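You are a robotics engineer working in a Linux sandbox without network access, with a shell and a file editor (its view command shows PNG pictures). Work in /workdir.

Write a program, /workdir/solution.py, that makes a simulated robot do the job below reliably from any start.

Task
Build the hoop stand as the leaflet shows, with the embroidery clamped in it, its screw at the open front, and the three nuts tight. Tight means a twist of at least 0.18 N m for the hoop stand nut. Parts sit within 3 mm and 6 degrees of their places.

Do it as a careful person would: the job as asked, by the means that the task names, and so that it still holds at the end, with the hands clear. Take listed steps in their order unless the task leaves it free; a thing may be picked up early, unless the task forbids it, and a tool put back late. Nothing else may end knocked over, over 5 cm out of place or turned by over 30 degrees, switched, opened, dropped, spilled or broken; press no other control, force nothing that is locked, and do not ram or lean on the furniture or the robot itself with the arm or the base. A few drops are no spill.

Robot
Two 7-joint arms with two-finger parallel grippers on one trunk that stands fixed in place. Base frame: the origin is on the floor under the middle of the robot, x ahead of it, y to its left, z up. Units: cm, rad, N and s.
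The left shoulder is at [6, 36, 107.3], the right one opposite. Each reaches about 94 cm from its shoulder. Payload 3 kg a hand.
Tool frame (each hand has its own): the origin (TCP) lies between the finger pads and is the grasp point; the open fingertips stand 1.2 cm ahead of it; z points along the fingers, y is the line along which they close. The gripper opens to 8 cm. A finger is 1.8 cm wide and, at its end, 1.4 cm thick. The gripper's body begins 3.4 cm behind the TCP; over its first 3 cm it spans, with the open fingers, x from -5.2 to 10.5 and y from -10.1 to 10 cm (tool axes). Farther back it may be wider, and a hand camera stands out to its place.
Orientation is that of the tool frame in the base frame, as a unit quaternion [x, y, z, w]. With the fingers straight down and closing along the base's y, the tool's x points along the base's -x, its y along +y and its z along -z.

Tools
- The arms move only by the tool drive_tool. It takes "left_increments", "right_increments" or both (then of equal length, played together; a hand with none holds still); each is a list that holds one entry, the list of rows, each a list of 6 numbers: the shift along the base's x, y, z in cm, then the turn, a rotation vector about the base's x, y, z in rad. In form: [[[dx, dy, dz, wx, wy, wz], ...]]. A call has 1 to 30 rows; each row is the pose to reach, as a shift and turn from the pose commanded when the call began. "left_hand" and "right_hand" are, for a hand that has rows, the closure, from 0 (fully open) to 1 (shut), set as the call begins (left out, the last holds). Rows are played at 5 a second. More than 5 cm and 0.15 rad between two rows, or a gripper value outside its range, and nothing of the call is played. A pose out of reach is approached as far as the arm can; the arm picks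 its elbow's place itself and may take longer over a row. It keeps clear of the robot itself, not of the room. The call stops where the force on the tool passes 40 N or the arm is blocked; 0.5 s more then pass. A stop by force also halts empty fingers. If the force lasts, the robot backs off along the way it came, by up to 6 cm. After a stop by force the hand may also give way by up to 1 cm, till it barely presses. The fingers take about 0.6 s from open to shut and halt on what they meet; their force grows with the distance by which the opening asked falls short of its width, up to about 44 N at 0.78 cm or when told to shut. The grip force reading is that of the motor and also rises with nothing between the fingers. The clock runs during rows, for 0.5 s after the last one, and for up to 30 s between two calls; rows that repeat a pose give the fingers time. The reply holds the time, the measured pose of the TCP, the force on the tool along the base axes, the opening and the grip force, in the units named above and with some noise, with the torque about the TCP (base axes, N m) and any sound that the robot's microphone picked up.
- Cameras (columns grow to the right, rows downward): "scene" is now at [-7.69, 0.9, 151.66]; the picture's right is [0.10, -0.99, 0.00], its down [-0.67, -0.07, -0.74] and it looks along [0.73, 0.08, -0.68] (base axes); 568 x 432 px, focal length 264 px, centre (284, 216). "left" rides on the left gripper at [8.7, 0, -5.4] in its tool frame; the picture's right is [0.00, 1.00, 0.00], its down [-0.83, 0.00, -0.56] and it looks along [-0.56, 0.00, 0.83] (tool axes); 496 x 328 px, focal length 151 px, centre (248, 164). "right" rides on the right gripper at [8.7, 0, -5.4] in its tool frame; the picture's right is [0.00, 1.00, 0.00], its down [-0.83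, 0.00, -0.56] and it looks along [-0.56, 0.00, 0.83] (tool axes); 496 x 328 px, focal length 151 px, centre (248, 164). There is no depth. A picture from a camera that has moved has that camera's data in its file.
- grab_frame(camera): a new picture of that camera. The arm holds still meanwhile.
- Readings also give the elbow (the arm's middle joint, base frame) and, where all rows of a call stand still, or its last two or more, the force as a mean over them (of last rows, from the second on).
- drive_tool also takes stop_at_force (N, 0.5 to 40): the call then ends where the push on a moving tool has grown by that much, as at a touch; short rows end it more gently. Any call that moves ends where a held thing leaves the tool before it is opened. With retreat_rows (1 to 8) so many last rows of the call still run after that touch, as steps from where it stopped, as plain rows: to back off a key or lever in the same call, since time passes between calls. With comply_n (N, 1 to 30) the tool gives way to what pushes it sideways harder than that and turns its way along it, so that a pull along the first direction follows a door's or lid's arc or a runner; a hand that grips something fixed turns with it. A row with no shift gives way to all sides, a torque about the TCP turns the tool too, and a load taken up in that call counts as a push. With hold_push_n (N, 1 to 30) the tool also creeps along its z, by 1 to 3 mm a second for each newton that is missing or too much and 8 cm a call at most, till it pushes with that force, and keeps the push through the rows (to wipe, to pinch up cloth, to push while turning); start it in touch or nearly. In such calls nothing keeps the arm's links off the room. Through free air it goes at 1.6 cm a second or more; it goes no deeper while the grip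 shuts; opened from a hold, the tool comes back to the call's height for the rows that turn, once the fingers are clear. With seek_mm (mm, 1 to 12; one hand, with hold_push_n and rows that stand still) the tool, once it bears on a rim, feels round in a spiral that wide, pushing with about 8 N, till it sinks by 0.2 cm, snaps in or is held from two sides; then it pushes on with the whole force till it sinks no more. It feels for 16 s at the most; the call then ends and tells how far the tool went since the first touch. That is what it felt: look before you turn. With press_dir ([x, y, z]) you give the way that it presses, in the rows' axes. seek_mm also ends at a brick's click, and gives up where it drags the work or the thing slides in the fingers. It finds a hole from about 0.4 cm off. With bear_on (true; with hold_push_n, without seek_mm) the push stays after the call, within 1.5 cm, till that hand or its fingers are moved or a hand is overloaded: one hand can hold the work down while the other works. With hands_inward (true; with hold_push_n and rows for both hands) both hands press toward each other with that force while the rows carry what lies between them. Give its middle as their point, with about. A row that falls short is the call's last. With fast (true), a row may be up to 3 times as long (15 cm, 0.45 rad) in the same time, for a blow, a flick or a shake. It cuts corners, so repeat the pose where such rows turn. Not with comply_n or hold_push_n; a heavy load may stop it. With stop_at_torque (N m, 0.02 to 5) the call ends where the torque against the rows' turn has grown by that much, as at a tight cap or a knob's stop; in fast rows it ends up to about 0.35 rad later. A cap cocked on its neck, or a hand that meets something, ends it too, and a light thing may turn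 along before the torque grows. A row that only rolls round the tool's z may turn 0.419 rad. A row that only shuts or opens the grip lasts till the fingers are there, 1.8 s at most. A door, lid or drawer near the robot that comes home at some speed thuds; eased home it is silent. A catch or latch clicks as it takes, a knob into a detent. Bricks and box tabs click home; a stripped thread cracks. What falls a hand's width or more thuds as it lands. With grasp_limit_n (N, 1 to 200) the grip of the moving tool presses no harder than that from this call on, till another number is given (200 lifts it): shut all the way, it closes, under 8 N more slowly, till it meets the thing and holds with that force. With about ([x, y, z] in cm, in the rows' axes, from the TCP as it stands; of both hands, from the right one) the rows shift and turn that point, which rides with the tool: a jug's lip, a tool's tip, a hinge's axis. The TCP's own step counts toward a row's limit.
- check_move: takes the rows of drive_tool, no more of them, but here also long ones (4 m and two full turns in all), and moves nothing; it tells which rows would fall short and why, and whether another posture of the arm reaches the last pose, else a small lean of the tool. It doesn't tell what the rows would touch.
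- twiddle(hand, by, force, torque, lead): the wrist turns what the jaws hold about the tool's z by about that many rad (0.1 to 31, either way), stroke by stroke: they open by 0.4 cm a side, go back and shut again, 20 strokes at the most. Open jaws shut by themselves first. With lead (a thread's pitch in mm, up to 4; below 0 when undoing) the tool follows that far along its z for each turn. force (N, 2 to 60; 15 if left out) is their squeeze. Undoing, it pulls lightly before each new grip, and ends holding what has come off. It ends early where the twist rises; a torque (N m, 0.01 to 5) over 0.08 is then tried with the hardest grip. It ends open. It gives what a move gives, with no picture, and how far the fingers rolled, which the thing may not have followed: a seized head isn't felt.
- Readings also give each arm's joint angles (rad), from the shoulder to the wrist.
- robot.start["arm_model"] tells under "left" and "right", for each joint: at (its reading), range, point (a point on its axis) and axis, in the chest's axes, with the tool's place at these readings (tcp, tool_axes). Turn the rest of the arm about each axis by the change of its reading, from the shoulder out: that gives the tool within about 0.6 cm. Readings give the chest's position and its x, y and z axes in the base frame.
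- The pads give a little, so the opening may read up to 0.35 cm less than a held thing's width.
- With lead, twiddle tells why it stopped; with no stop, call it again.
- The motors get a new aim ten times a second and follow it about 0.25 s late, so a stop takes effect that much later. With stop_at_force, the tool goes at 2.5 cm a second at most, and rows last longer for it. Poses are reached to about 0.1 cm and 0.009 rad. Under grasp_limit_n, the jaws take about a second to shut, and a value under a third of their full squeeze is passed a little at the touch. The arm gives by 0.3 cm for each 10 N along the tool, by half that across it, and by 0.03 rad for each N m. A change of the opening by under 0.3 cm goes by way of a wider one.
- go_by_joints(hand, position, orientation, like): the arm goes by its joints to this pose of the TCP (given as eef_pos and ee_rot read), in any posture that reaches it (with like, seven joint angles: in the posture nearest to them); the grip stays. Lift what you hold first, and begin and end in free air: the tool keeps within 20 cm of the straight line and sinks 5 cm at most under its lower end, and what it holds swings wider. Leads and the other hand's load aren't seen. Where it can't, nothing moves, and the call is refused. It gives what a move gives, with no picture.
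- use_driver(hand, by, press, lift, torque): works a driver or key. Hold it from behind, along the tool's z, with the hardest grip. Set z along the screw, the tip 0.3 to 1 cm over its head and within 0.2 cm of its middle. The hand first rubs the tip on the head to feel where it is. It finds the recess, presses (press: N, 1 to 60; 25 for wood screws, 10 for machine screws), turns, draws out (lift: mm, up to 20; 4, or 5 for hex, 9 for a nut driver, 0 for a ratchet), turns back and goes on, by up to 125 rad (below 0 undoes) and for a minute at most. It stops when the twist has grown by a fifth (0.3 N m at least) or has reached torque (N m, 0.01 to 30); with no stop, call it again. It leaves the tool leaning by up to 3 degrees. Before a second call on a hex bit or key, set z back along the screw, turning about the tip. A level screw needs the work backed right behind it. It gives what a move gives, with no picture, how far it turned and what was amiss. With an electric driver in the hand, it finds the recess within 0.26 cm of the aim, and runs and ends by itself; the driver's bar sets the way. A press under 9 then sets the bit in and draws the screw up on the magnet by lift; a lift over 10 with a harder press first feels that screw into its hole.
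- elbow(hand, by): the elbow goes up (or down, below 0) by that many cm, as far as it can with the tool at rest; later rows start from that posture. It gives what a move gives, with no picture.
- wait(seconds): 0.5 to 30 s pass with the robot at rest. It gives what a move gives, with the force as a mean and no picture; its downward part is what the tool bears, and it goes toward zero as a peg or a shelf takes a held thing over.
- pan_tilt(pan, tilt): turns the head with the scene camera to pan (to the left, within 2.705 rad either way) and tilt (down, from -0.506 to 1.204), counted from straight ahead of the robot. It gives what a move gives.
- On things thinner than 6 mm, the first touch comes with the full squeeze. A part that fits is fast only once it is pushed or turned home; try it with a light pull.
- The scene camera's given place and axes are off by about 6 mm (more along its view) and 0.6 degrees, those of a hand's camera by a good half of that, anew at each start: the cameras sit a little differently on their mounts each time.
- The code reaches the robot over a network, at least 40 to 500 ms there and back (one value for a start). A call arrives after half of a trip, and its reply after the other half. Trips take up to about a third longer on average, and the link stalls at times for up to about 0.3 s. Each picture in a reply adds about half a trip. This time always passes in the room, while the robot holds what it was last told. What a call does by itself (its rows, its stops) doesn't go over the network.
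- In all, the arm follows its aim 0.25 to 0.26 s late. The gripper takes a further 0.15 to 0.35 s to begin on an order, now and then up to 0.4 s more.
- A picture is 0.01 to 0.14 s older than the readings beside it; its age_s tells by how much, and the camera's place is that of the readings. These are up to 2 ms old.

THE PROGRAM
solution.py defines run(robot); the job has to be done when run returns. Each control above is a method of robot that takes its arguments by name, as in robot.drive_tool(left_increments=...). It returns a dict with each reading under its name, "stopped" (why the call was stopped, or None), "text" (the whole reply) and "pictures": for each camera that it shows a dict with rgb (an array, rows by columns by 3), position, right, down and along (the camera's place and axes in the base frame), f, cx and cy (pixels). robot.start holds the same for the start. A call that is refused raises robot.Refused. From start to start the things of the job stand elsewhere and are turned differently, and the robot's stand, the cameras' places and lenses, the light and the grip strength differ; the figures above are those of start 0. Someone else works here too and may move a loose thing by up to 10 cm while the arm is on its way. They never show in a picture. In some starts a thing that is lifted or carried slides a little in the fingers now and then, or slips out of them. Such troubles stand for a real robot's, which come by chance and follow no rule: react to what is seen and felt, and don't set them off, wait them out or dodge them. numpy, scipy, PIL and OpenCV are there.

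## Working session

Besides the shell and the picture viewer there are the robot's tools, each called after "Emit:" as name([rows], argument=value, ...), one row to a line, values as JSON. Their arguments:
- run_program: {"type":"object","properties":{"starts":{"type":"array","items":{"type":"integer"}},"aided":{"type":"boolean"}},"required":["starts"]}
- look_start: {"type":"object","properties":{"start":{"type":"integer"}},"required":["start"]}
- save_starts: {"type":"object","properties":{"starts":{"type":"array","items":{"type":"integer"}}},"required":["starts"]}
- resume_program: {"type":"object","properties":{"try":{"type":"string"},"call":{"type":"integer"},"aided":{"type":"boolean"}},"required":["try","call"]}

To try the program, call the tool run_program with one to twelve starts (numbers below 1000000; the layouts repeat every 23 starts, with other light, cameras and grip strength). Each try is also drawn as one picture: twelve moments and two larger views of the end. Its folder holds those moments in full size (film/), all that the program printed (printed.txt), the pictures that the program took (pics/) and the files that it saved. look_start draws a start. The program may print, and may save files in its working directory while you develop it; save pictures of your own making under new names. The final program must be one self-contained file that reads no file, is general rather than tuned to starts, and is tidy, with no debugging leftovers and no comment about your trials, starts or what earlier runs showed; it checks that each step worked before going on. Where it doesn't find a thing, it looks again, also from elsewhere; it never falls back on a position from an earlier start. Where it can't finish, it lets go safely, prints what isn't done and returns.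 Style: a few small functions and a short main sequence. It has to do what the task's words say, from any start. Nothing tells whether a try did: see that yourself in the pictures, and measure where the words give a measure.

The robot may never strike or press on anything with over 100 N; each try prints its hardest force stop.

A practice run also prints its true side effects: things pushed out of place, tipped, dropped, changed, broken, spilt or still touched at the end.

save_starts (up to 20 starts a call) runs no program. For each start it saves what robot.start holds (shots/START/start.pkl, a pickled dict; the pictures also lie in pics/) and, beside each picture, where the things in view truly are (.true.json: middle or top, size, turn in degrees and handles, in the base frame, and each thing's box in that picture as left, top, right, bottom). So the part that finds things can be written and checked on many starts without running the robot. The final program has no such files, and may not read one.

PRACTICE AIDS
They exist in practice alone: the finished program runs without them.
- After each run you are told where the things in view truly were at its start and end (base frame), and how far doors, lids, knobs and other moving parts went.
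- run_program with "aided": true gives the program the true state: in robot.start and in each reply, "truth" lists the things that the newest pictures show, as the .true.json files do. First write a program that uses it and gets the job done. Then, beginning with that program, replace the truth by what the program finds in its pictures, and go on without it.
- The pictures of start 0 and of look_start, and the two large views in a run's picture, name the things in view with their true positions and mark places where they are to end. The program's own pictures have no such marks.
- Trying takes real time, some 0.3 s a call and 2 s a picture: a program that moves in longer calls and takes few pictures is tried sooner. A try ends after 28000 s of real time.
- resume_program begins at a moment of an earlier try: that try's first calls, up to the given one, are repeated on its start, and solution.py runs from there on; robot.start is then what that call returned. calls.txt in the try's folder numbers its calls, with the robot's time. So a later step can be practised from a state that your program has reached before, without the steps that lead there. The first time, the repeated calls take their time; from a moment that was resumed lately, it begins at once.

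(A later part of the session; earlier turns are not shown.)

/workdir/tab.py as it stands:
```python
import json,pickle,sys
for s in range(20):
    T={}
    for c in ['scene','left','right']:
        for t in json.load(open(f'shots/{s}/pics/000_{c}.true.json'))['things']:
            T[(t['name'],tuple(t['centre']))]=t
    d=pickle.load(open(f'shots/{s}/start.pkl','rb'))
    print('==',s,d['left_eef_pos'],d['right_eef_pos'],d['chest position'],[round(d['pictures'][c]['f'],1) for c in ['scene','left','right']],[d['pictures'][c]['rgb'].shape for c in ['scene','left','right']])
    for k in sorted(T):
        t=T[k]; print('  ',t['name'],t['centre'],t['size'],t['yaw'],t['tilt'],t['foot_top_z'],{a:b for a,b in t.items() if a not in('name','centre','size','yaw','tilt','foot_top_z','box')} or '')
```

View /workdir/pics/a.png

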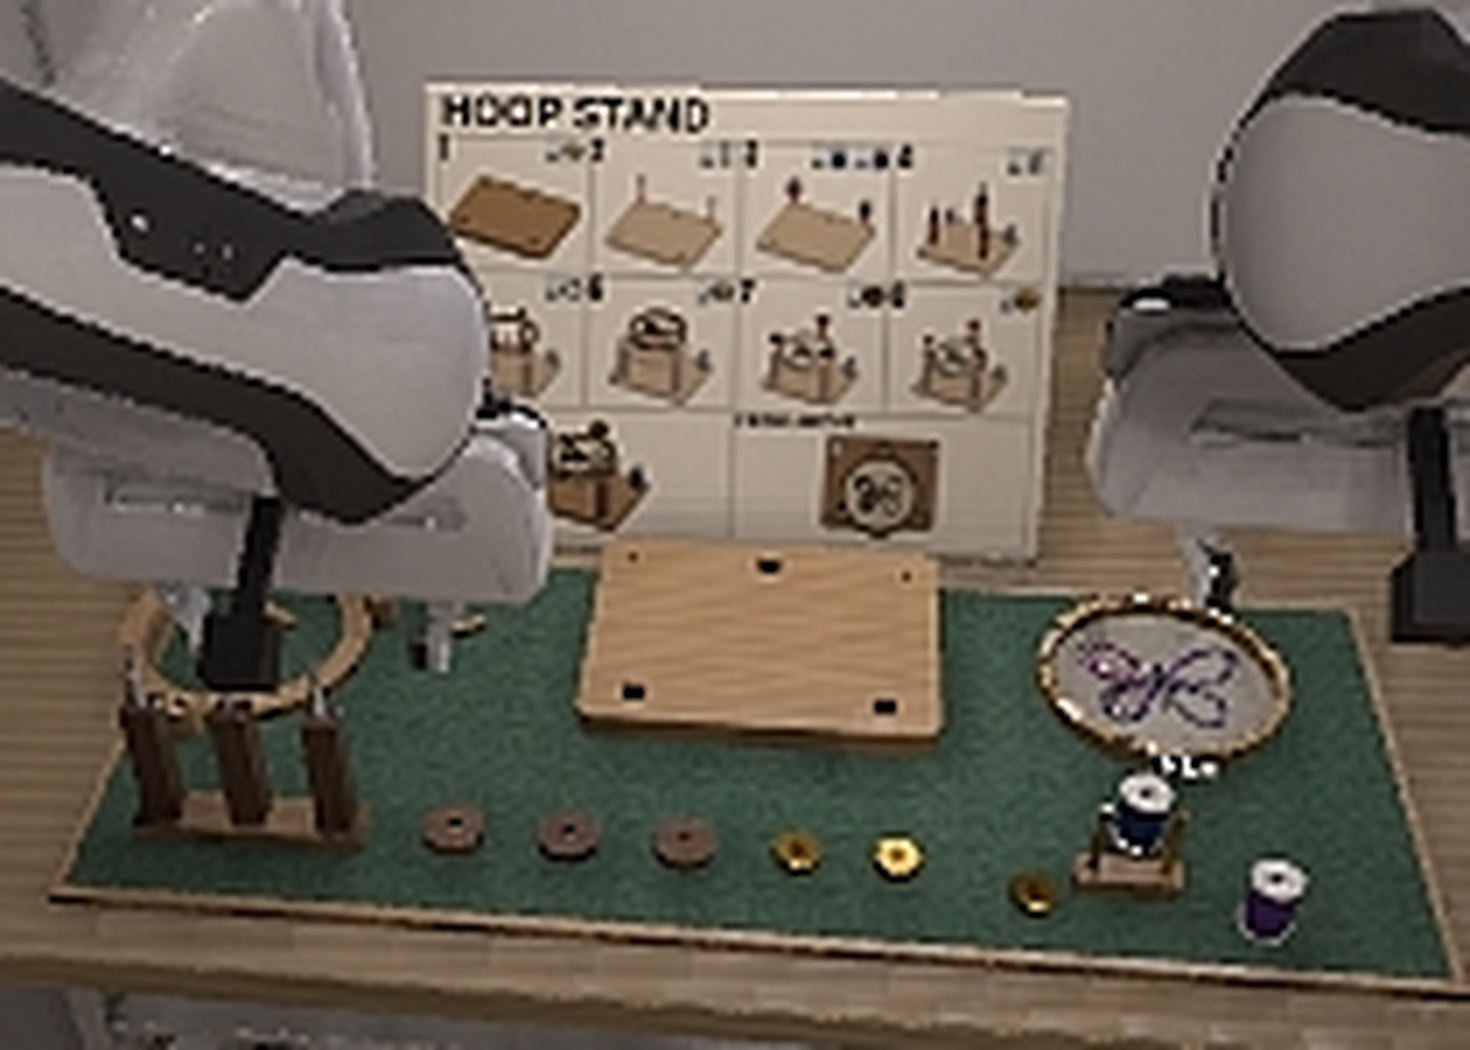

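```bash
cd /workdir; python3 tab.py | sed -n '137,400p' | grep -v -e 'clamp disc' | cut -c1-130
```

```text
== 8 [62.15, 22.39, 105.39] [45.37, -28.45, 102.87] [-0.01, 0.0, 107.3] [234.1, 151.2, 151.2] [(432, 568, 3), (328, 496, 3), (328,
   beaded embroidery hoop [87.2, -27.5, 75.7] [15.2, 16.4, 1.4] -90.0 0 [75.0, 76.4] 
   blue nylon reel [75.2, -43.6, 75.3] [2.8, 2.7, 3.8] 170.0 90 [73.4, 77.2] 
   brass spool pin [70.5, -25.7, 78.1] [0.6, 0.6, 6.2] -90.0 0 [75.0, 81.2] 
   brass spool pin [70.5, -21.7, 78.1] [0.6, 0.6, 6.2] -90.0 0 [75.0, 81.2] 
   hoop seat ring [86.9, 26.8, 76.5] [17.3, 17.7, 2.3] -84.0 3 [74.7, 78.4] 
   hoop stand base [83.9, -2.7, 76.0] [22.0, 17.8, 2.0] -93.0 0 [75.0, 77.0] 
   hoop stand nut [70.5, -16.5, 75.7] [2.6, 2.6, 1.4] -90.0 0 [75.0, 76.4] 
   hoop stand nut [70.5, -10.9, 75.7] [2.6, 2.6, 1.4] -90.0 0 [75.0, 76.4] 
   hoop stand nut [70.5, -5.3, 75.7] [2.6, 2.6, 1.4] -90.0 0 [75.0, 76.4] 
   purple nylon reel [81.1, -39.9, 76.9] [2.8, 2.7, 3.8] 83.0 0 [75.0, 78.8] 
   walnut leg [70.5, 21.0, 81.6] [2.0, 2.0, 13.3] -90.0 0 [75.0, 88.3] 
   walnut leg [70.5, 26.0, 81.6] [2.0, 2.0, 13.3] -90.0 0 [75.0, 88.3] 
   walnut leg [70.5, 31.0, 81.6] [2.0, 2.0, 13.3] -90.0 0 [75.0, 88.3] 
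== 9 [58.79, 14.5, 108.41] [56.05, -34.97, 103.36] [0.0, -0.0, 107.3] [267.2, 151.2, 151.2] [(432, 568, 3), (328, 496, 3), (328, 4
   beaded embroidery hoop [83.1, -25.3, 75.7] [15.2, 16.4, 1.4] -89.0 0 [75.0, 76.4] 
   blue nylon reel [70.1, -45.4, 75.9] [2.8, 2.7, 3.8] 140.0 0 [74.0, 77.8] 
   brass spool pin [65.5, -25.7, 78.1] [0.6, 0.6, 6.2] -90.0 0 [75.0, 81.2] 
   brass spool pin [65.5, -21.7, 78.1] [0.6, 0.6, 6.2] -90.0 0 [75.0, 81.2] 
   hoop seat ring [81.4, 31.5, 76.2] [17.3, 17.7, 2.3] -1.0 0 [75.0, 77.3] 
   hoop stand base [83.7, -2.5, 76.0] [22.0, 17.8, 2.0] -90.0 0 [75.0, 77.0] 
   hoop stand nut [64.7, -3.6, 75.7] [2.6, 2.6, 1.4] 23.0 0 [75.0, 76.4] 
   hoop stand nut [65.5, -16.5, 75.7] [2.6, 2.6, 1.4] -90.0 0 [75.0, 76.4] 
   hoop stand nut [65.5, -10.9, 75.7] [2.6, 2.6, 1.4] -90.0 0 [75.0, 76.4] 
   purple nylon reel [57.7, -28.2, 75.9] [2.8, 2.7, 3.8] 26.0 0 [74.0, 77.8] 
   walnut leg [65.5, 21.0, 81.6] [2.0, 2.0, 13.3] -90.0 0 [75.0, 88.3] 
   walnut leg [65.5, 26.0, 81.6] [2.0, 2.0, 13.3] -90.0 0 [75.0, 88.3] 
   walnut leg [65.5, 31.0, 81.6] [2.0, 2.0, 13.3] -90.0 0 [75.0, 88.3] 
== 10 [62.36, 23.65, 102.35] [45.87, -25.1, 107.86] [-0.02, -0.0, 107.32] [253.4, 151.2, 151.2] [(432, 568, 3), (328, 496, 3), (32
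   beaded embroidery hoop [82.2, -27.5, 75.7] [15.2, 16.4, 1.4] -90.0 0 [75.0, 76.4] 
   blue nylon reel [57.5, -18.4, 75.9] [2.8, 2.7, 3.8] -85.0 0 [74.0, 77.8] 
   brass spool pin [65.5, -25.7, 78.1] [0.6, 0.6, 6.2] -90.0 0 [75.0, 81.2] 
   brass spool pin [65.5, -21.7, 78.1] [0.6, 0.6, 6.2] -90.0 0 [75.0, 81.2] 
   hoop seat ring [80.2, 31.6, 76.5] [17.3, 17.7, 2.3] -93.0 3 [74.7, 78.2] 
   hoop stand base [83.7, -2.5, 76.0] [22.0, 17.8, 2.0] -90.0 0 [75.0, 77.0] 
   hoop stand nut [63.7, -15.5, 75.7] [2.6, 2.6, 1.4] -4.0 0 [75.0, 76.4] 
   hoop stand nut [65.5, -10.9, 75.7] [2.6, 2.6, 1.4] -90.0 0 [75.0, 76.4] 
   hoop stand nut [65.5, -5.3, 75.7] [2.6, 2.6, 1.4] -90.0 0 [75.0, 76.4] 
   purple nylon reel [82.2, -39.7, 76.9] [2.8, 2.7, 3.8] 47.0 0 [75.0, 78.8] 
   walnut leg [65.5, 21.0, 81.6] [2.0, 2.0, 13.3] -90.0 0 [75.0, 88.3] 
   walnut leg [65.5, 26.0, 81.6] [2.0, 2.0, 13.3] -90.0 0 [75.0, 88.3] 
   walnut leg [65.5, 31.0, 81.6] [2.0, 2.0, 13.3] -90.0 0 [75.0, 88.3] 
== 11 [57.92, 29.22, 107.26] [64.27, -24.87, 106.0] [-0.01, -0.01, 107.3] [295.2, 151.2, 151.2] [(432, 568, 3), (328, 496, 3), (32
   beaded embroidery hoop [82.2, -17.5, 75.7] [15.2, 16.4, 1.4] -90.0 0 [75.0, 76.4] 
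   blue nylon reel [69.7, -3.5, 76.9] [2.8, 2.7, 3.8] 103.0 0 [75.0, 78.8] 
   brass spool pin [65.5, -15.7, 78.1] [0.6, 0.6, 6.2] -90.0 0 [75.0, 81.2] 
   brass spool pin [65.5, -11.7, 78.1] [0.6, 0.6, 6.2] -90.0 0 [75.0, 81.2] 
   hoop seat ring [77.7, 37.7, 77.0] [17.3, 17.7, 2.3] 3.0 0 [75.8, 78.2] 
   hoop stand base [83.7, 7.5, 76.0] [22.0, 17.8, 2.0] -90.0 0 [75.0, 77.0] 
   hoop stand nut [65.5, -6.5, 75.7] [2.6, 2.6, 1.4] -90.0 0 [75.0, 76.4] 
   hoop stand nut [65.5, -0.9, 75.7] [2.6, 2.6, 1.4] -90.0 0 [75.0, 76.4] 
   hoop stand nut [65.5, 4.7, 75.7] [2.6, 2.6, 1.4] -90.0 0 [75.0, 76.4] 
   purple nylon reel [70.9, -33.6, 75.9] [2.8, 2.7, 3.8] 156.0 0 [74.0, 77.8] 
   walnut leg [65.5, 31.0, 81.6] [2.0, 2.0, 13.3] -90.0 0 [75.0, 88.3] 
   walnut leg [65.5, 36.0, 81.6] [2.0, 2.0, 13.3] -90.0 0 [75.0, 88.3] 
   walnut leg [65.5, 41.0, 81.6] [2.0, 2.0, 13.3] -90.0 0 [75.0, 88.3] 
== 12 [59.97, 32.8, 104.97] [50.62, -10.17, 109.68] [-0.01, 0.0, 107.3] [256.6, 151.2, 151.2] [(432, 568, 3), (328, 496, 3), (328,
   beaded embroidery hoop [81.6, -10.8, 75.7] [15.2, 16.4, 1.4] -98.0 0 [75.0, 76.4] 
   blue nylon reel [76.9, -29.9, 75.3] [2.8, 2.7, 3.8] 9.0 90 [74.0, 76.7] 
   brass spool pin [65.5, -10.7, 78.1] [0.6, 0.6, 6.2] -90.0 0 [75.0, 81.2] 
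   brass spool pin [65.5, -6.7, 78.1] [0.6, 0.6, 6.2] -90.0 0 [75.0, 81.2] 
   hoop seat ring [79.9, 46.0, 76.5] [17.3, 17.7, 2.3] 25.0 3 [74.8, 78.2] 
   hoop stand base [79.4, 15.4, 76.0] [22.0, 17.8, 2.0] 80.0 0 [75.0, 77.0] 
   hoop stand nut [65.5, -1.5, 75.7] [2.6, 2.6, 1.4] -90.0 0 [75.0, 76.4] 
   hoop stand nut [65.5, 4.1, 75.7] [2.6, 2.6, 1.4] -90.0 0 [75.0, 76.4] 
   hoop stand nut [65.5, 9.7, 75.7] [2.6, 2.6, 1.4] -90.0 0 [75.0, 76.4] 
   purple nylon reel [64.6, -18.5, 76.9] [2.8, 2.7, 3.8] 129.0 0 [75.0, 78.8] 
   walnut leg [65.5, 36.0, 81.6] [2.0, 2.0, 13.3] -90.0 0 [75.0, 88.3] 
   walnut leg [65.5, 41.0, 81.6] [2.0, 2.0, 13.3] -90.0 0 [75.0, 88.3] 
   walnut leg [65.5, 46.0, 81.6] [2.0, 2.0, 13.3] -90.0 0 [75.0, 88.3] 
== 13 [57.59, 25.09, 109.04] [65.0, -15.69, 108.36] [-0.01, -0.0, 107.29] [239.9, 151.2, 151.2] [(432, 568, 3), (328, 496, 3), (32
   beaded embroidery hoop [82.2, -17.5, 75.7] [15.2, 16.4, 1.4] -90.0 0 [75.0, 76.4] 
   blue nylon reel [80.5, -6.8, 76.9] [2.8, 2.7, 3.8] 126.0 0 [75.0, 78.8] 
   brass spool pin [65.5, -15.7, 78.1] [0.6, 0.6, 6.2] -90.0 0 [75.0, 81.2] 
   brass spool pin [65.5, -11.7, 78.1] [0.6, 0.6, 6.2] -90.0 0 [75.0, 81.2] 
   hoop seat ring [79.3, 43.2, 76.2] [17.3, 17.7, 2.3] -5.0 0 [75.0, 77.3] 
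   hoop stand base [83.7, 7.5, 76.0] [22.0, 17.8, 2.0] -90.0 0 [75.0, 77.0] 
   hoop stand nut [65.5, -6.5, 75.7] [2.6, 2.6, 1.4] -90.0 0 [75.0, 76.4] 
   hoop stand nut [65.5, -0.9, 75.7] [2.6, 2.6, 1.4] -90.0 0 [75.0, 76.4] 
   hoop stand nut [65.5, 4.7, 75.7] [2.6, 2.6, 1.4] -90.0 0 [75.0, 76.4] 
   purple nylon reel [70.3, -10.4, 76.9] [2.8, 2.7, 3.8] 20.0 0 [75.0, 78.8] 
   walnut leg [65.5, 31.0, 81.6] [2.0, 2.0, 13.3] -90.0 0 [75.0, 88.3] 
   walnut leg [65.5, 36.0, 81.6] [2.0, 2.0, 13.3] -90.0 0 [75.0, 88.3] 
   walnut leg [65.5, 41.0, 81.6] [2.0, 2.0, 13.3] -90.0 0 [75.0, 88.3] 
== 14 [54.18, 15.37, 104.06] [53.89, -38.24, 101.33] [-0.01, 0.0, 107.29] [258.2, 151.2, 151.2] [(432, 568, 3), (328, 496, 3), (32
   beaded embroidery hoop [87.2, -32.5, 75.7] [15.2, 16.4, 1.4] -90.0 0 [75.0, 76.4] 
   blue nylon reel [65.8, -36.6, 76.9] [2.8, 2.7, 3.8] 52.0 0 [75.0, 78.8] 
   brass spool pin [70.5, -30.7, 78.1] [0.6, 0.6, 6.2] -90.0 0 [75.0, 81.2] 
   brass spool pin [70.5, -26.7, 78.1] [0.6, 0.6, 6.2] -90.0 0 [75.0, 81.2] 
   hoop seat ring [84.1, 22.2, 77.0] [17.3, 17.7, 2.3] -94.0 5 [74.9, 79.1] 
   hoop stand base [88.7, -7.5, 76.0] [22.0, 17.8, 2.0] -90.0 0 [75.0, 77.0] 
   hoop stand nut [70.5, -21.5, 75.7] [2.6, 2.6, 1.4] -90.0 0 [75.0, 76.4] 
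   hoop stand nut [70.5, -15.9, 75.7] [2.6, 2.6, 1.4] -90.0 0 [75.0, 76.4] 
   hoop stand nut [70.5, -10.3, 75.7] [2.6, 2.6, 1.4] -90.0 0 [75.0, 76.4] 
   purple nylon reel [77.1, -11.2, 76.9] [2.8, 2.7, 3.8] 82.0 0 [75.0, 78.8] 
   walnut leg [70.5, 16.0, 81.6] [2.0, 2.0, 13.3] -90.0 0 [75.0, 88.3] 
   walnut leg [70.5, 21.0, 81.6] [2.0, 2.0, 13.3] -90.0 0 [75.0, 88.3] 
   walnut leg [70.5, 26.0, 81.6] [2.0, 2.0, 13.3] -90.0 0 [75.0, 88.3] 
== 15 [57.78, 29.19, 108.71] [60.95, -24.57, 106.02] [0.01, -0.01, 107.29] [233.8, 151.2, 151.2] [(432, 568, 3), (328, 496, 3), (3
   beaded embroidery hoop [86.8, -12.5, 75.7] [15.2, 16.4, 1.4] -89.0 0 [75.0, 76.4] 
   blue nylon reel [70.8, -30.1, 75.9] [2.8, 2.7, 3.8] -73.0 0 [74.0, 77.8] 
   brass spool pin [70.1, -10.8, 78.1] [0.6, 0.6, 6.2] -89.0 0 [75.0, 81.2] 
   brass spool pin [70.1, -6.8, 78.1] [0.6, 0.6, 6.2] -89.0 0 [75.0, 81.2] 
   hoop seat ring [83.1, 50.4, 76.3] [17.3, 17.7, 2.3] -85.0 8 [73.9, 78.7] 
   hoop stand base [88.1, 12.5, 76.0] [22.0, 17.8, 2.0] -89.0 0 [75.0, 77.0] 
   hoop stand nut [69.9, 9.6, 75.7] [2.6, 2.6, 1.4] -89.0 0 [75.0, 76.4] 
   hoop stand nut [70.0, -1.6, 75.7] [2.6, 2.6, 1.4] -89.0 0 [75.0, 76.4] 
   hoop stand nut [70.0, 4.0, 75.7] [2.6, 2.6, 1.4] -89.0 0 [75.0, 76.4] 
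   purple nylon reel [65.8, -24.1, 76.9] [2.8, 2.7, 3.8] -156.0 0 [75.0, 78.8] 
   walnut leg [69.5, 45.9, 81.6] [2.0, 2.0, 13.3] -89.0 0 [75.0, 88.3] 
   walnut leg [69.6, 35.9, 81.6] [2.0, 2.0, 13.3] -89.0 0 [75.0, 88.3] 
   walnut leg [69.6, 40.9, 81.6] [2.0, 2.0, 13.3] -89.0 0 [75.0, 88.3] 
== 16 [54.17, 20.45, 100.7] [52.26, -22.11, 106.75] [0.01, 0.0, 107.29] [257.2, 151.2, 151.2] [(432, 568, 3), (328, 496, 3), (328,
   beaded embroidery hoop [82.2, -22.5, 75.7] [15.2, 16.4, 1.4] -90.0 0 [75.0, 76.4] 
   blue nylon reel [60.3, -39.9, 75.3] [2.8, 2.7, 3.8] 171.0 90 [73.4, 77.2] 
   brass spool pin [65.5, -20.7, 78.1] [0.6, 0.6, 6.2] -90.0 0 [75.0, 81.2] 
   brass spool pin [65.5, -16.7, 78.1] [0.6, 0.6, 6.2] -90.0 0 [75.0, 81.2] 
   hoop seat ring [76.9, 37.2, 76.2] [17.3, 17.7, 2.3] -90.0 0 [75.0, 77.3] 
   hoop stand base [83.7, 2.5, 76.0] [22.0, 17.8, 2.0] -90.0 0 [75.0, 77.0] 
   hoop stand nut [65.1, -4.4, 75.7] [2.6, 2.6, 1.4] -168.0 0 [75.0, 76.4] 
   hoop stand nut [65.5, -11.5, 75.7] [2.6, 2.6, 1.4] -90.0 0 [75.0, 76.4] 
   hoop stand nut [65.5, -0.3, 75.7] [2.6, 2.6, 1.4] -90.0 0 [75.0, 76.4] 
   purple nylon reel [63.1, -24.2, 76.9] [2.8, 2.7, 3.8] -107.0 0 [75.0, 78.8] 
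   walnut leg [65.5, 26.0, 81.6] [2.0, 2.0, 13.3] -90.0 0 [75.0, 88.3] 
   walnut leg [65.5, 31.0, 81.6] [2.0, 2.0, 13.3] -90.0 0 [75.0, 88.3] 
   walnut leg [65.5, 36.0, 81.6] [2.0, 2.0, 13.3] -90.0 0 [75.0, 88.3] 
== 17 [54.25, 25.55, 101.86] [61.47, -23.41, 101.53] [-0.02, 0.0, 107.3] [235.1, 151.2, 151.2] [(432, 568, 3), (328, 496, 3), (328
   beaded embroidery hoop [82.2, -22.5, 75.7] [15.2, 16.4, 1.4] -90.0 0 [75.0, 76.4] 
   blue nylon reel [69.7, -19.3, 76.9] [2.8, 2.7, 3.8] 59.0 0 [75.0, 78.8] 
   brass spool pin [65.5, -20.7, 78.1] [0.6, 0.6, 6.2] -90.0 0 [75.0, 81.2] 
   brass spool pin [65.5, -16.7, 78.1] [0.6, 0.6, 6.2] -90.0 0 [75.0, 81.2] 
   hoop seat ring [80.4, 30.9, 76.7] [17.3, 17.7, 2.3] 165.0 3 [74.9, 78.5] 
   hoop stand base [83.7, 2.5, 76.0] [22.0, 17.8, 2.0] -90.0 0 [75.0, 77.0] 
   hoop stand nut [64.3, -13.3, 75.7] [2.6, 2.6, 1.4] 145.0 0 [75.0, 76.4] 
   hoop stand nut [65.5, -5.9, 75.7] [2.6, 2.6, 1.4] -90.0 0 [75.0, 76.4] 
   hoop stand nut [65.5, -0.3, 75.7] [2.6, 2.6, 1.4] -90.0 0 [75.0, 76.4] 
   purple nylon reel [60.5, -19.8, 76.9] [2.8, 2.7, 3.8] 158.0 0 [75.0, 78.8] 
   walnut leg [65.5, 26.0, 81.6] [2.0, 2.0, 13.3] -90.0 0 [75.0, 88.3] 
   walnut leg [65.5, 31.0, 81.6] [2.0, 2.0, 13.3] -90.0 0 [75.0, 88.3] 
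   walnut leg [65.5, 36.0, 81.6] [2.0, 2.0, 13.3] -90.0 0 [75.0, 88.3] 
== 18 [53.25, 25.99, 99.7] [58.52, -27.64, 109.57] [-0.0, 0.0, 107.29] [234.6, 151.2, 151.2] [(432, 568, 3), (328, 496, 3), (328, 
   beaded embroidery hoop [82.2, -22.5, 75.7] [15.2, 16.4, 1.4] -90.0 0 [75.0, 76.4] 
   blue nylon reel [68.9, -22.5, 76.9] [2.8, 2.7, 3.8] 131.0 0 [75.0, 78.8] 
   brass spool pin [65.5, -20.7, 78.1] [0.6, 0.6, 6.2] -90.0 0 [75.0, 81.2] 
   brass spool pin [65.5, -16.7, 78.1] [0.6, 0.6, 6.2] -90.0 0 [75.0, 81.2] 
   hoop seat ring [80.2, 33.5, 76.2] [17.3, 17.7, 2.3] 101.0 0 [75.0, 77.3] 
   hoop stand base [83.7, 2.5, 76.0] [22.0, 17.8, 2.0] -90.0 0 [75.0, 77.0] 
   hoop stand nut [65.5, -11.5, 75.7] [2.6, 2.6, 1.4] -90.0 0 [75.0, 76.4] 
   hoop stand nut [65.5, -5.9, 75.7] [2.6, 2.6, 1.4] -90.0 0 [75.0, 76.4] 
   hoop stand nut [65.5, -0.3, 75.7] [2.6, 2.6, 1.4] -90.0 0 [75.0, 76.4] 
   purple nylon reel [63.6, -24.2, 76.9] [2.8, 2.7, 3.8] 64.0 0 [75.0, 78.8] 
   walnut leg [65.5, 26.0, 81.6] [2.0, 2.0, 13.3] -90.0 0 [75.0, 88.3] 
   walnut leg [65.5, 31.0, 81.6] [2.0, 2.0, 13.3] -90.0 0 [75.0, 88.3] 
   walnut leg [65.5, 36.0, 81.6] [2.0, 2.0, 13.3] -90.0 0 [75.0, 88.3] 
== 19 [66.22, 14.2, 100.63] [44.98, -31.67, 101.53] [-0.01, 0.0, 107.3] [242.3, 151.2, 151.2] [(432, 568, 3), (328, 496, 3), (328,
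   beaded embroidery hoop [82.1, -33.7, 75.7] [15.2, 16.4, 1.4] -90.0 0 [75.0, 76.4] 
   blue nylon reel [57.4, -11.0, 75.9] [2.8, 2.7, 3.8] -156.0 0 [74.0, 77.8] 
   brass spool pin [65.4, -31.9, 78.1] [0.6, 0.6, 6.2] -90.0 0 [75.0, 81.2] 
   brass spool pin [65.4, -27.9, 78.1] [0.6, 0.6, 6.2] -90.0 0 [75.0, 81.2] 
   hoop seat ring [81.6, 28.8, 76.3] [17.3, 17.7, 2.3] 17.0 5 [74.1, 78.5] 
   hoop stand base [83.6, -8.7, 76.0] [22.0, 17.8, 2.0] -90.0 0 [75.0, 77.0] 
   hoop stand nut [65.4, -22.7, 75.7] [2.6, 2.6, 1.4] -90.0 0 [75.0, 76.4] 
   hoop stand nut [65.4, -17.1, 75.7] [2.6, 2.6, 1.4] -90.0 0 [75.0, 76.4] 
   hoop stand nut [65.4, -11.5, 75.7] [2.6, 2.6, 1.4] -90.0 0 [75.0, 76.4] 
   purple nylon reel [57.6, -35.5, 75.9] [2.8, 2.7, 3.8] 117.0 0 [74.0, 77.8] 
   walnut leg [65.3, 24.8, 81.6] [2.0, 2.0, 13.3] -90.0 0 [75.0, 88.3] 
   walnut leg [65.4, 14.8, 81.6] [2.0, 2.0, 13.3] -90.0 0 [75.0, 88.3] 
   walnut leg [65.4, 19.8, 81.6] [2.0, 2.0, 13.3] -90.0 0 [75.0, 88.3] 
```

Emit:
save_starts(starts=[20,21,22,23,24,25])

```text
shots/20: start.pkl, pics/000_scene.true.json, pics/000_right.true.json, pics/000_left.true.json
shots/21: start.pkl, pics/000_scene.true.json, pics/000_right.true.json, pics/000_left.true.json
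shots/22: start.pkl, pics/000_scene.true.json, pics/000_right.true.json, pics/000_left.true.json
shots/23: start.pkl, pics/000_scene.true.json, pics/000_right.true.json, pics/000_left.true.json
shots/24: start.pkl, pics/000_scene.true.json, pics/000_right.true.json, pics/000_left.true.json
shots/25: start.pkl, pics/000_scene.true.json, pics/000_right.true.json, pics/000_left.true.json
```

```bash
cd /workdir; sed -i 's/range(20)/range(26)/' tab.py; python3 tab.py | awk '/== 20/{f=1} f' | grep -v -e 'clamp disc' -e 'walnut leg' -e 'spool pin' | cut -c1-130
cat > mos.py <<'E'
import json,pickle,sys
from PIL import Image, ImageDraw
import numpy as np
def crop(s):
    d=pickle.load(open(f'shots/{s}/start.pkl','rb'))
    T=json.load(open(f'shots/{s}/pics/000_scene.true.json'))['things']
    p=d['pictures']['scene']
    b=[t for t in T if 'base' in t['name']][0]
    v=np.array(b['centre'])-p['position']+[-4,0,0]
    u=p['cx']+p['f']*v@p['right']/(v@p['along']); w=p['cy']+p['f']*v@p['down']/(v@p['along'])
    k=p['f']/264
    im=Image.fromarray(p['rgb']).crop((int(u-125*k),int(w-90*k),int(u+125*k),int(w+60*k))).resize((650,390),Image.LANCZOS)
    ImageDraw.Draw(im).text((3,3),str(s),fill='yellow')
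    return im
for n,ss in enumerate([range(0,12),range(12,24)]):
    M=Image.new('RGB',(650*3,390*4))
    for i,s in enumerate(ss): M.paste(crop(s),(650*(i%3),390*(i//3)))
    M.save(f'pics/mos{n}.png')
E
python3 mos.py
```

```text
== 20 [49.37, 23.71, 101.47] [52.98, -28.4, 103.29] [0.01, 0.01, 107.29] [268.1, 151.2, 151.2] [(432, 568, 3), (328, 496, 3), (328
   beaded embroidery hoop [82.2, -22.5, 75.7] [15.2, 16.4, 1.4] -90.0 0 [75.0, 76.4] 
   blue nylon reel [61.3, -23.7, 76.9] [2.8, 2.7, 3.8] -67.0 0 [75.0, 78.8] 
   hoop seat ring [82.4, 36.9, 76.2] [17.3, 17.7, 2.3] 89.0 0 [75.0, 77.3] 
   hoop stand base [83.7, 2.5, 76.0] [22.0, 17.8, 2.0] -90.0 0 [75.0, 77.0] 
   hoop stand nut [65.5, -5.9, 75.7] [2.6, 2.6, 1.4] -90.0 0 [75.0, 76.4] 
   hoop stand nut [65.5, -0.3, 75.7] [2.6, 2.6, 1.4] -90.0 0 [75.0, 76.4] 
   hoop stand nut [66.9, -13.0, 75.7] [2.6, 2.6, 1.4] 24.0 0 [75.0, 76.4] 
   purple nylon reel [69.6, -33.2, 76.9] [2.8, 2.7, 3.8] 144.0 0 [75.0, 78.8] 
== 21 [51.4, 23.58, 105.97] [57.79, -16.68, 103.05] [-0.0, -0.01, 107.3] [254.9, 151.2, 151.2] [(432, 568, 3), (328, 496, 3), (328
   beaded embroidery hoop [83.2, -14.0, 75.7] [15.2, 16.4, 1.4] 4.0 0 [75.0, 76.4] 
   blue nylon reel [57.1, -28.0, 75.9] [2.8, 2.7, 3.8] -91.0 0 [74.0, 77.8] 
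   hoop seat ring [78.8, 44.5, 76.4] [17.3, 17.7, 2.3] -163.0 8 [73.8, 79.1] 
   hoop stand base [83.7, 7.5, 76.0] [22.0, 17.8, 2.0] -90.0 0 [75.0, 77.0] 
   hoop stand nut [65.5, -6.5, 75.7] [2.6, 2.6, 1.4] -90.0 0 [75.0, 76.4] 
   hoop stand nut [66.4, 6.3, 75.7] [2.6, 2.6, 1.4] -89.0 0 [75.0, 76.4] 
   hoop stand nut [66.5, -2.1, 75.7] [2.6, 2.6, 1.4] 146.0 0 [75.0, 76.4] 
   purple nylon reel [81.0, -26.7, 76.9] [2.8, 2.7, 3.8] 101.0 0 [75.0, 78.8] 
== 22 [53.98, 32.13, 107.25] [60.89, -19.55, 102.98] [-0.0, -0.0, 107.31] [236.1, 151.2, 151.2] [(432, 568, 3), (328, 496, 3), (32
   beaded embroidery hoop [82.2, -22.5, 75.7] [15.2, 16.4, 1.4] -90.0 0 [75.0, 76.4] 
   blue nylon reel [60.3, -1.3, 76.9] [2.8, 2.7, 3.8] -94.0 0 [75.0, 78.8] 
   hoop seat ring [81.5, 28.0, 77.0] [17.3, 17.7, 2.3] -90.0 0 [75.8, 78.1] 
   hoop stand base [83.7, 2.5, 76.0] [22.0, 17.8, 2.0] -90.0 0 [75.0, 77.0] 
   hoop stand nut [64.3, -10.8, 75.7] [2.6, 2.6, 1.4] 34.0 0 [75.0, 76.4] 
   hoop stand nut [65.5, -5.9, 75.7] [2.6, 2.6, 1.4] -90.0 0 [75.0, 76.4] 
   hoop stand nut [65.5, -0.3, 75.7] [2.6, 2.6, 1.4] -90.0 0 [75.0, 76.4] 
   purple nylon reel [70.2, -11.4, 76.9] [2.8, 2.7, 3.8] -69.0 0 [75.0, 78.8] 
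== 23 [60.41, 26.27, 100.75] [52.86, -24.9, 110.33] [-0.01, -0.01, 107.31] [283.1, 151.2, 151.2] [(432, 568, 3), (328, 496, 3), (3
   beaded embroidery hoop [81.8, -22.3, 75.7] [15.2, 16.4, 1.4] -90.0 0 [75.0, 76.4] 
   blue nylon reel [69.0, -19.5, 76.9] [2.8, 2.7, 3.8] 101.0 0 [75.0, 78.8] 
   hoop seat ring [80.3, 36.1, 76.2] [17.3, 17.7, 2.3] 80.0 0 [75.0, 77.3] 
   hoop stand base [83.2, 2.7, 76.0] [22.0, 17.8, 2.0] -90.0 0 [75.0, 77.0] 
   hoop stand nut [63.2, -13.3, 75.7] [2.6, 2.6, 1.4] -124.0 0 [75.0, 76.4] 
   hoop stand nut [65.0, -5.8, 75.7] [2.6, 2.6, 1.4] -90.0 0 [75.0, 76.4] 
   hoop stand nut [65.0, -0.2, 75.7] [2.6, 2.6, 1.4] -90.0 0 [75.0, 76.4] 
   purple nylon reel [62.9, -25.9, 76.9] [2.8, 2.7, 3.8] 176.0 0 [75.0, 78.8] 
== 24 [53.74, 21.02, 108.8] [56.02, -34.65, 100.71] [-0.0, -0.02, 107.29] [274.4, 151.2, 151.2] [(432, 568, 3), (328, 496, 3), (32
   beaded embroidery hoop [82.2, -32.5, 75.7] [15.2, 16.4, 1.4] -90.0 0 [75.0, 76.4] 
   blue nylon reel [70.9, -18.2, 76.9] [2.8, 2.7, 3.8] 29.0 0 [75.0, 78.8] 
   hoop seat ring [81.5, 18.0, 77.0] [17.3, 17.7, 2.3] -90.0 0 [75.8, 78.1] 
   hoop stand base [83.7, -7.5, 76.0] [22.0, 17.8, 2.0] -90.0 0 [75.0, 77.0] 
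   hoop stand nut [65.5, -21.5, 75.7] [2.6, 2.6, 1.4] -90.0 0 [75.0, 76.4] 
   hoop stand nut [65.5, -15.9, 75.7] [2.6, 2.6, 1.4] -90.0 0 [75.0, 76.4] 
   hoop stand nut [65.5, -10.3, 75.7] [2.6, 2.6, 1.4] -90.0 0 [75.0, 76.4] 
   purple nylon reel [69.5, -35.9, 76.9] [2.8, 2.7, 3.8] -114.0 0 [75.0, 78.8] 
== 25 [53.23, 18.79, 107.64] [52.8, -20.21, 102.84] [-0.01, -0.01, 107.29] [211.8, 151.2, 151.2] [(432, 568, 3), (328, 496, 3), (3
   beaded embroidery hoop [82.2, -22.5, 75.7] [15.2, 16.4, 1.4] -90.0 0 [75.0, 76.4] 
   blue nylon reel [57.1, -27.1, 75.9] [2.8, 2.7, 3.8] -25.0 0 [74.0, 77.8] 
   hoop seat ring [81.5, 28.0, 77.0] [17.3, 17.7, 2.3] -90.0 0 [75.8, 78.1] 
   hoop stand base [83.7, 2.5, 76.0] [22.0, 17.8, 2.0] -90.0 0 [75.0, 77.0] 
   hoop stand nut [64.2, -12.5, 75.7] [2.6, 2.6, 1.4] 14.0 0 [75.0, 76.4] 
   hoop stand nut [65.5, -5.9, 75.7] [2.6, 2.6, 1.4] -90.0 0 [75.0, 76.4] 
   hoop stand nut [65.5, -0.3, 75.7] [2.6, 2.6, 1.4] -90.0 0 [75.0, 76.4] 
   purple nylon reel [68.9, -21.1, 76.9] [2.8, 2.7, 3.8] -13.0 0 [75.0, 78.8] 
```

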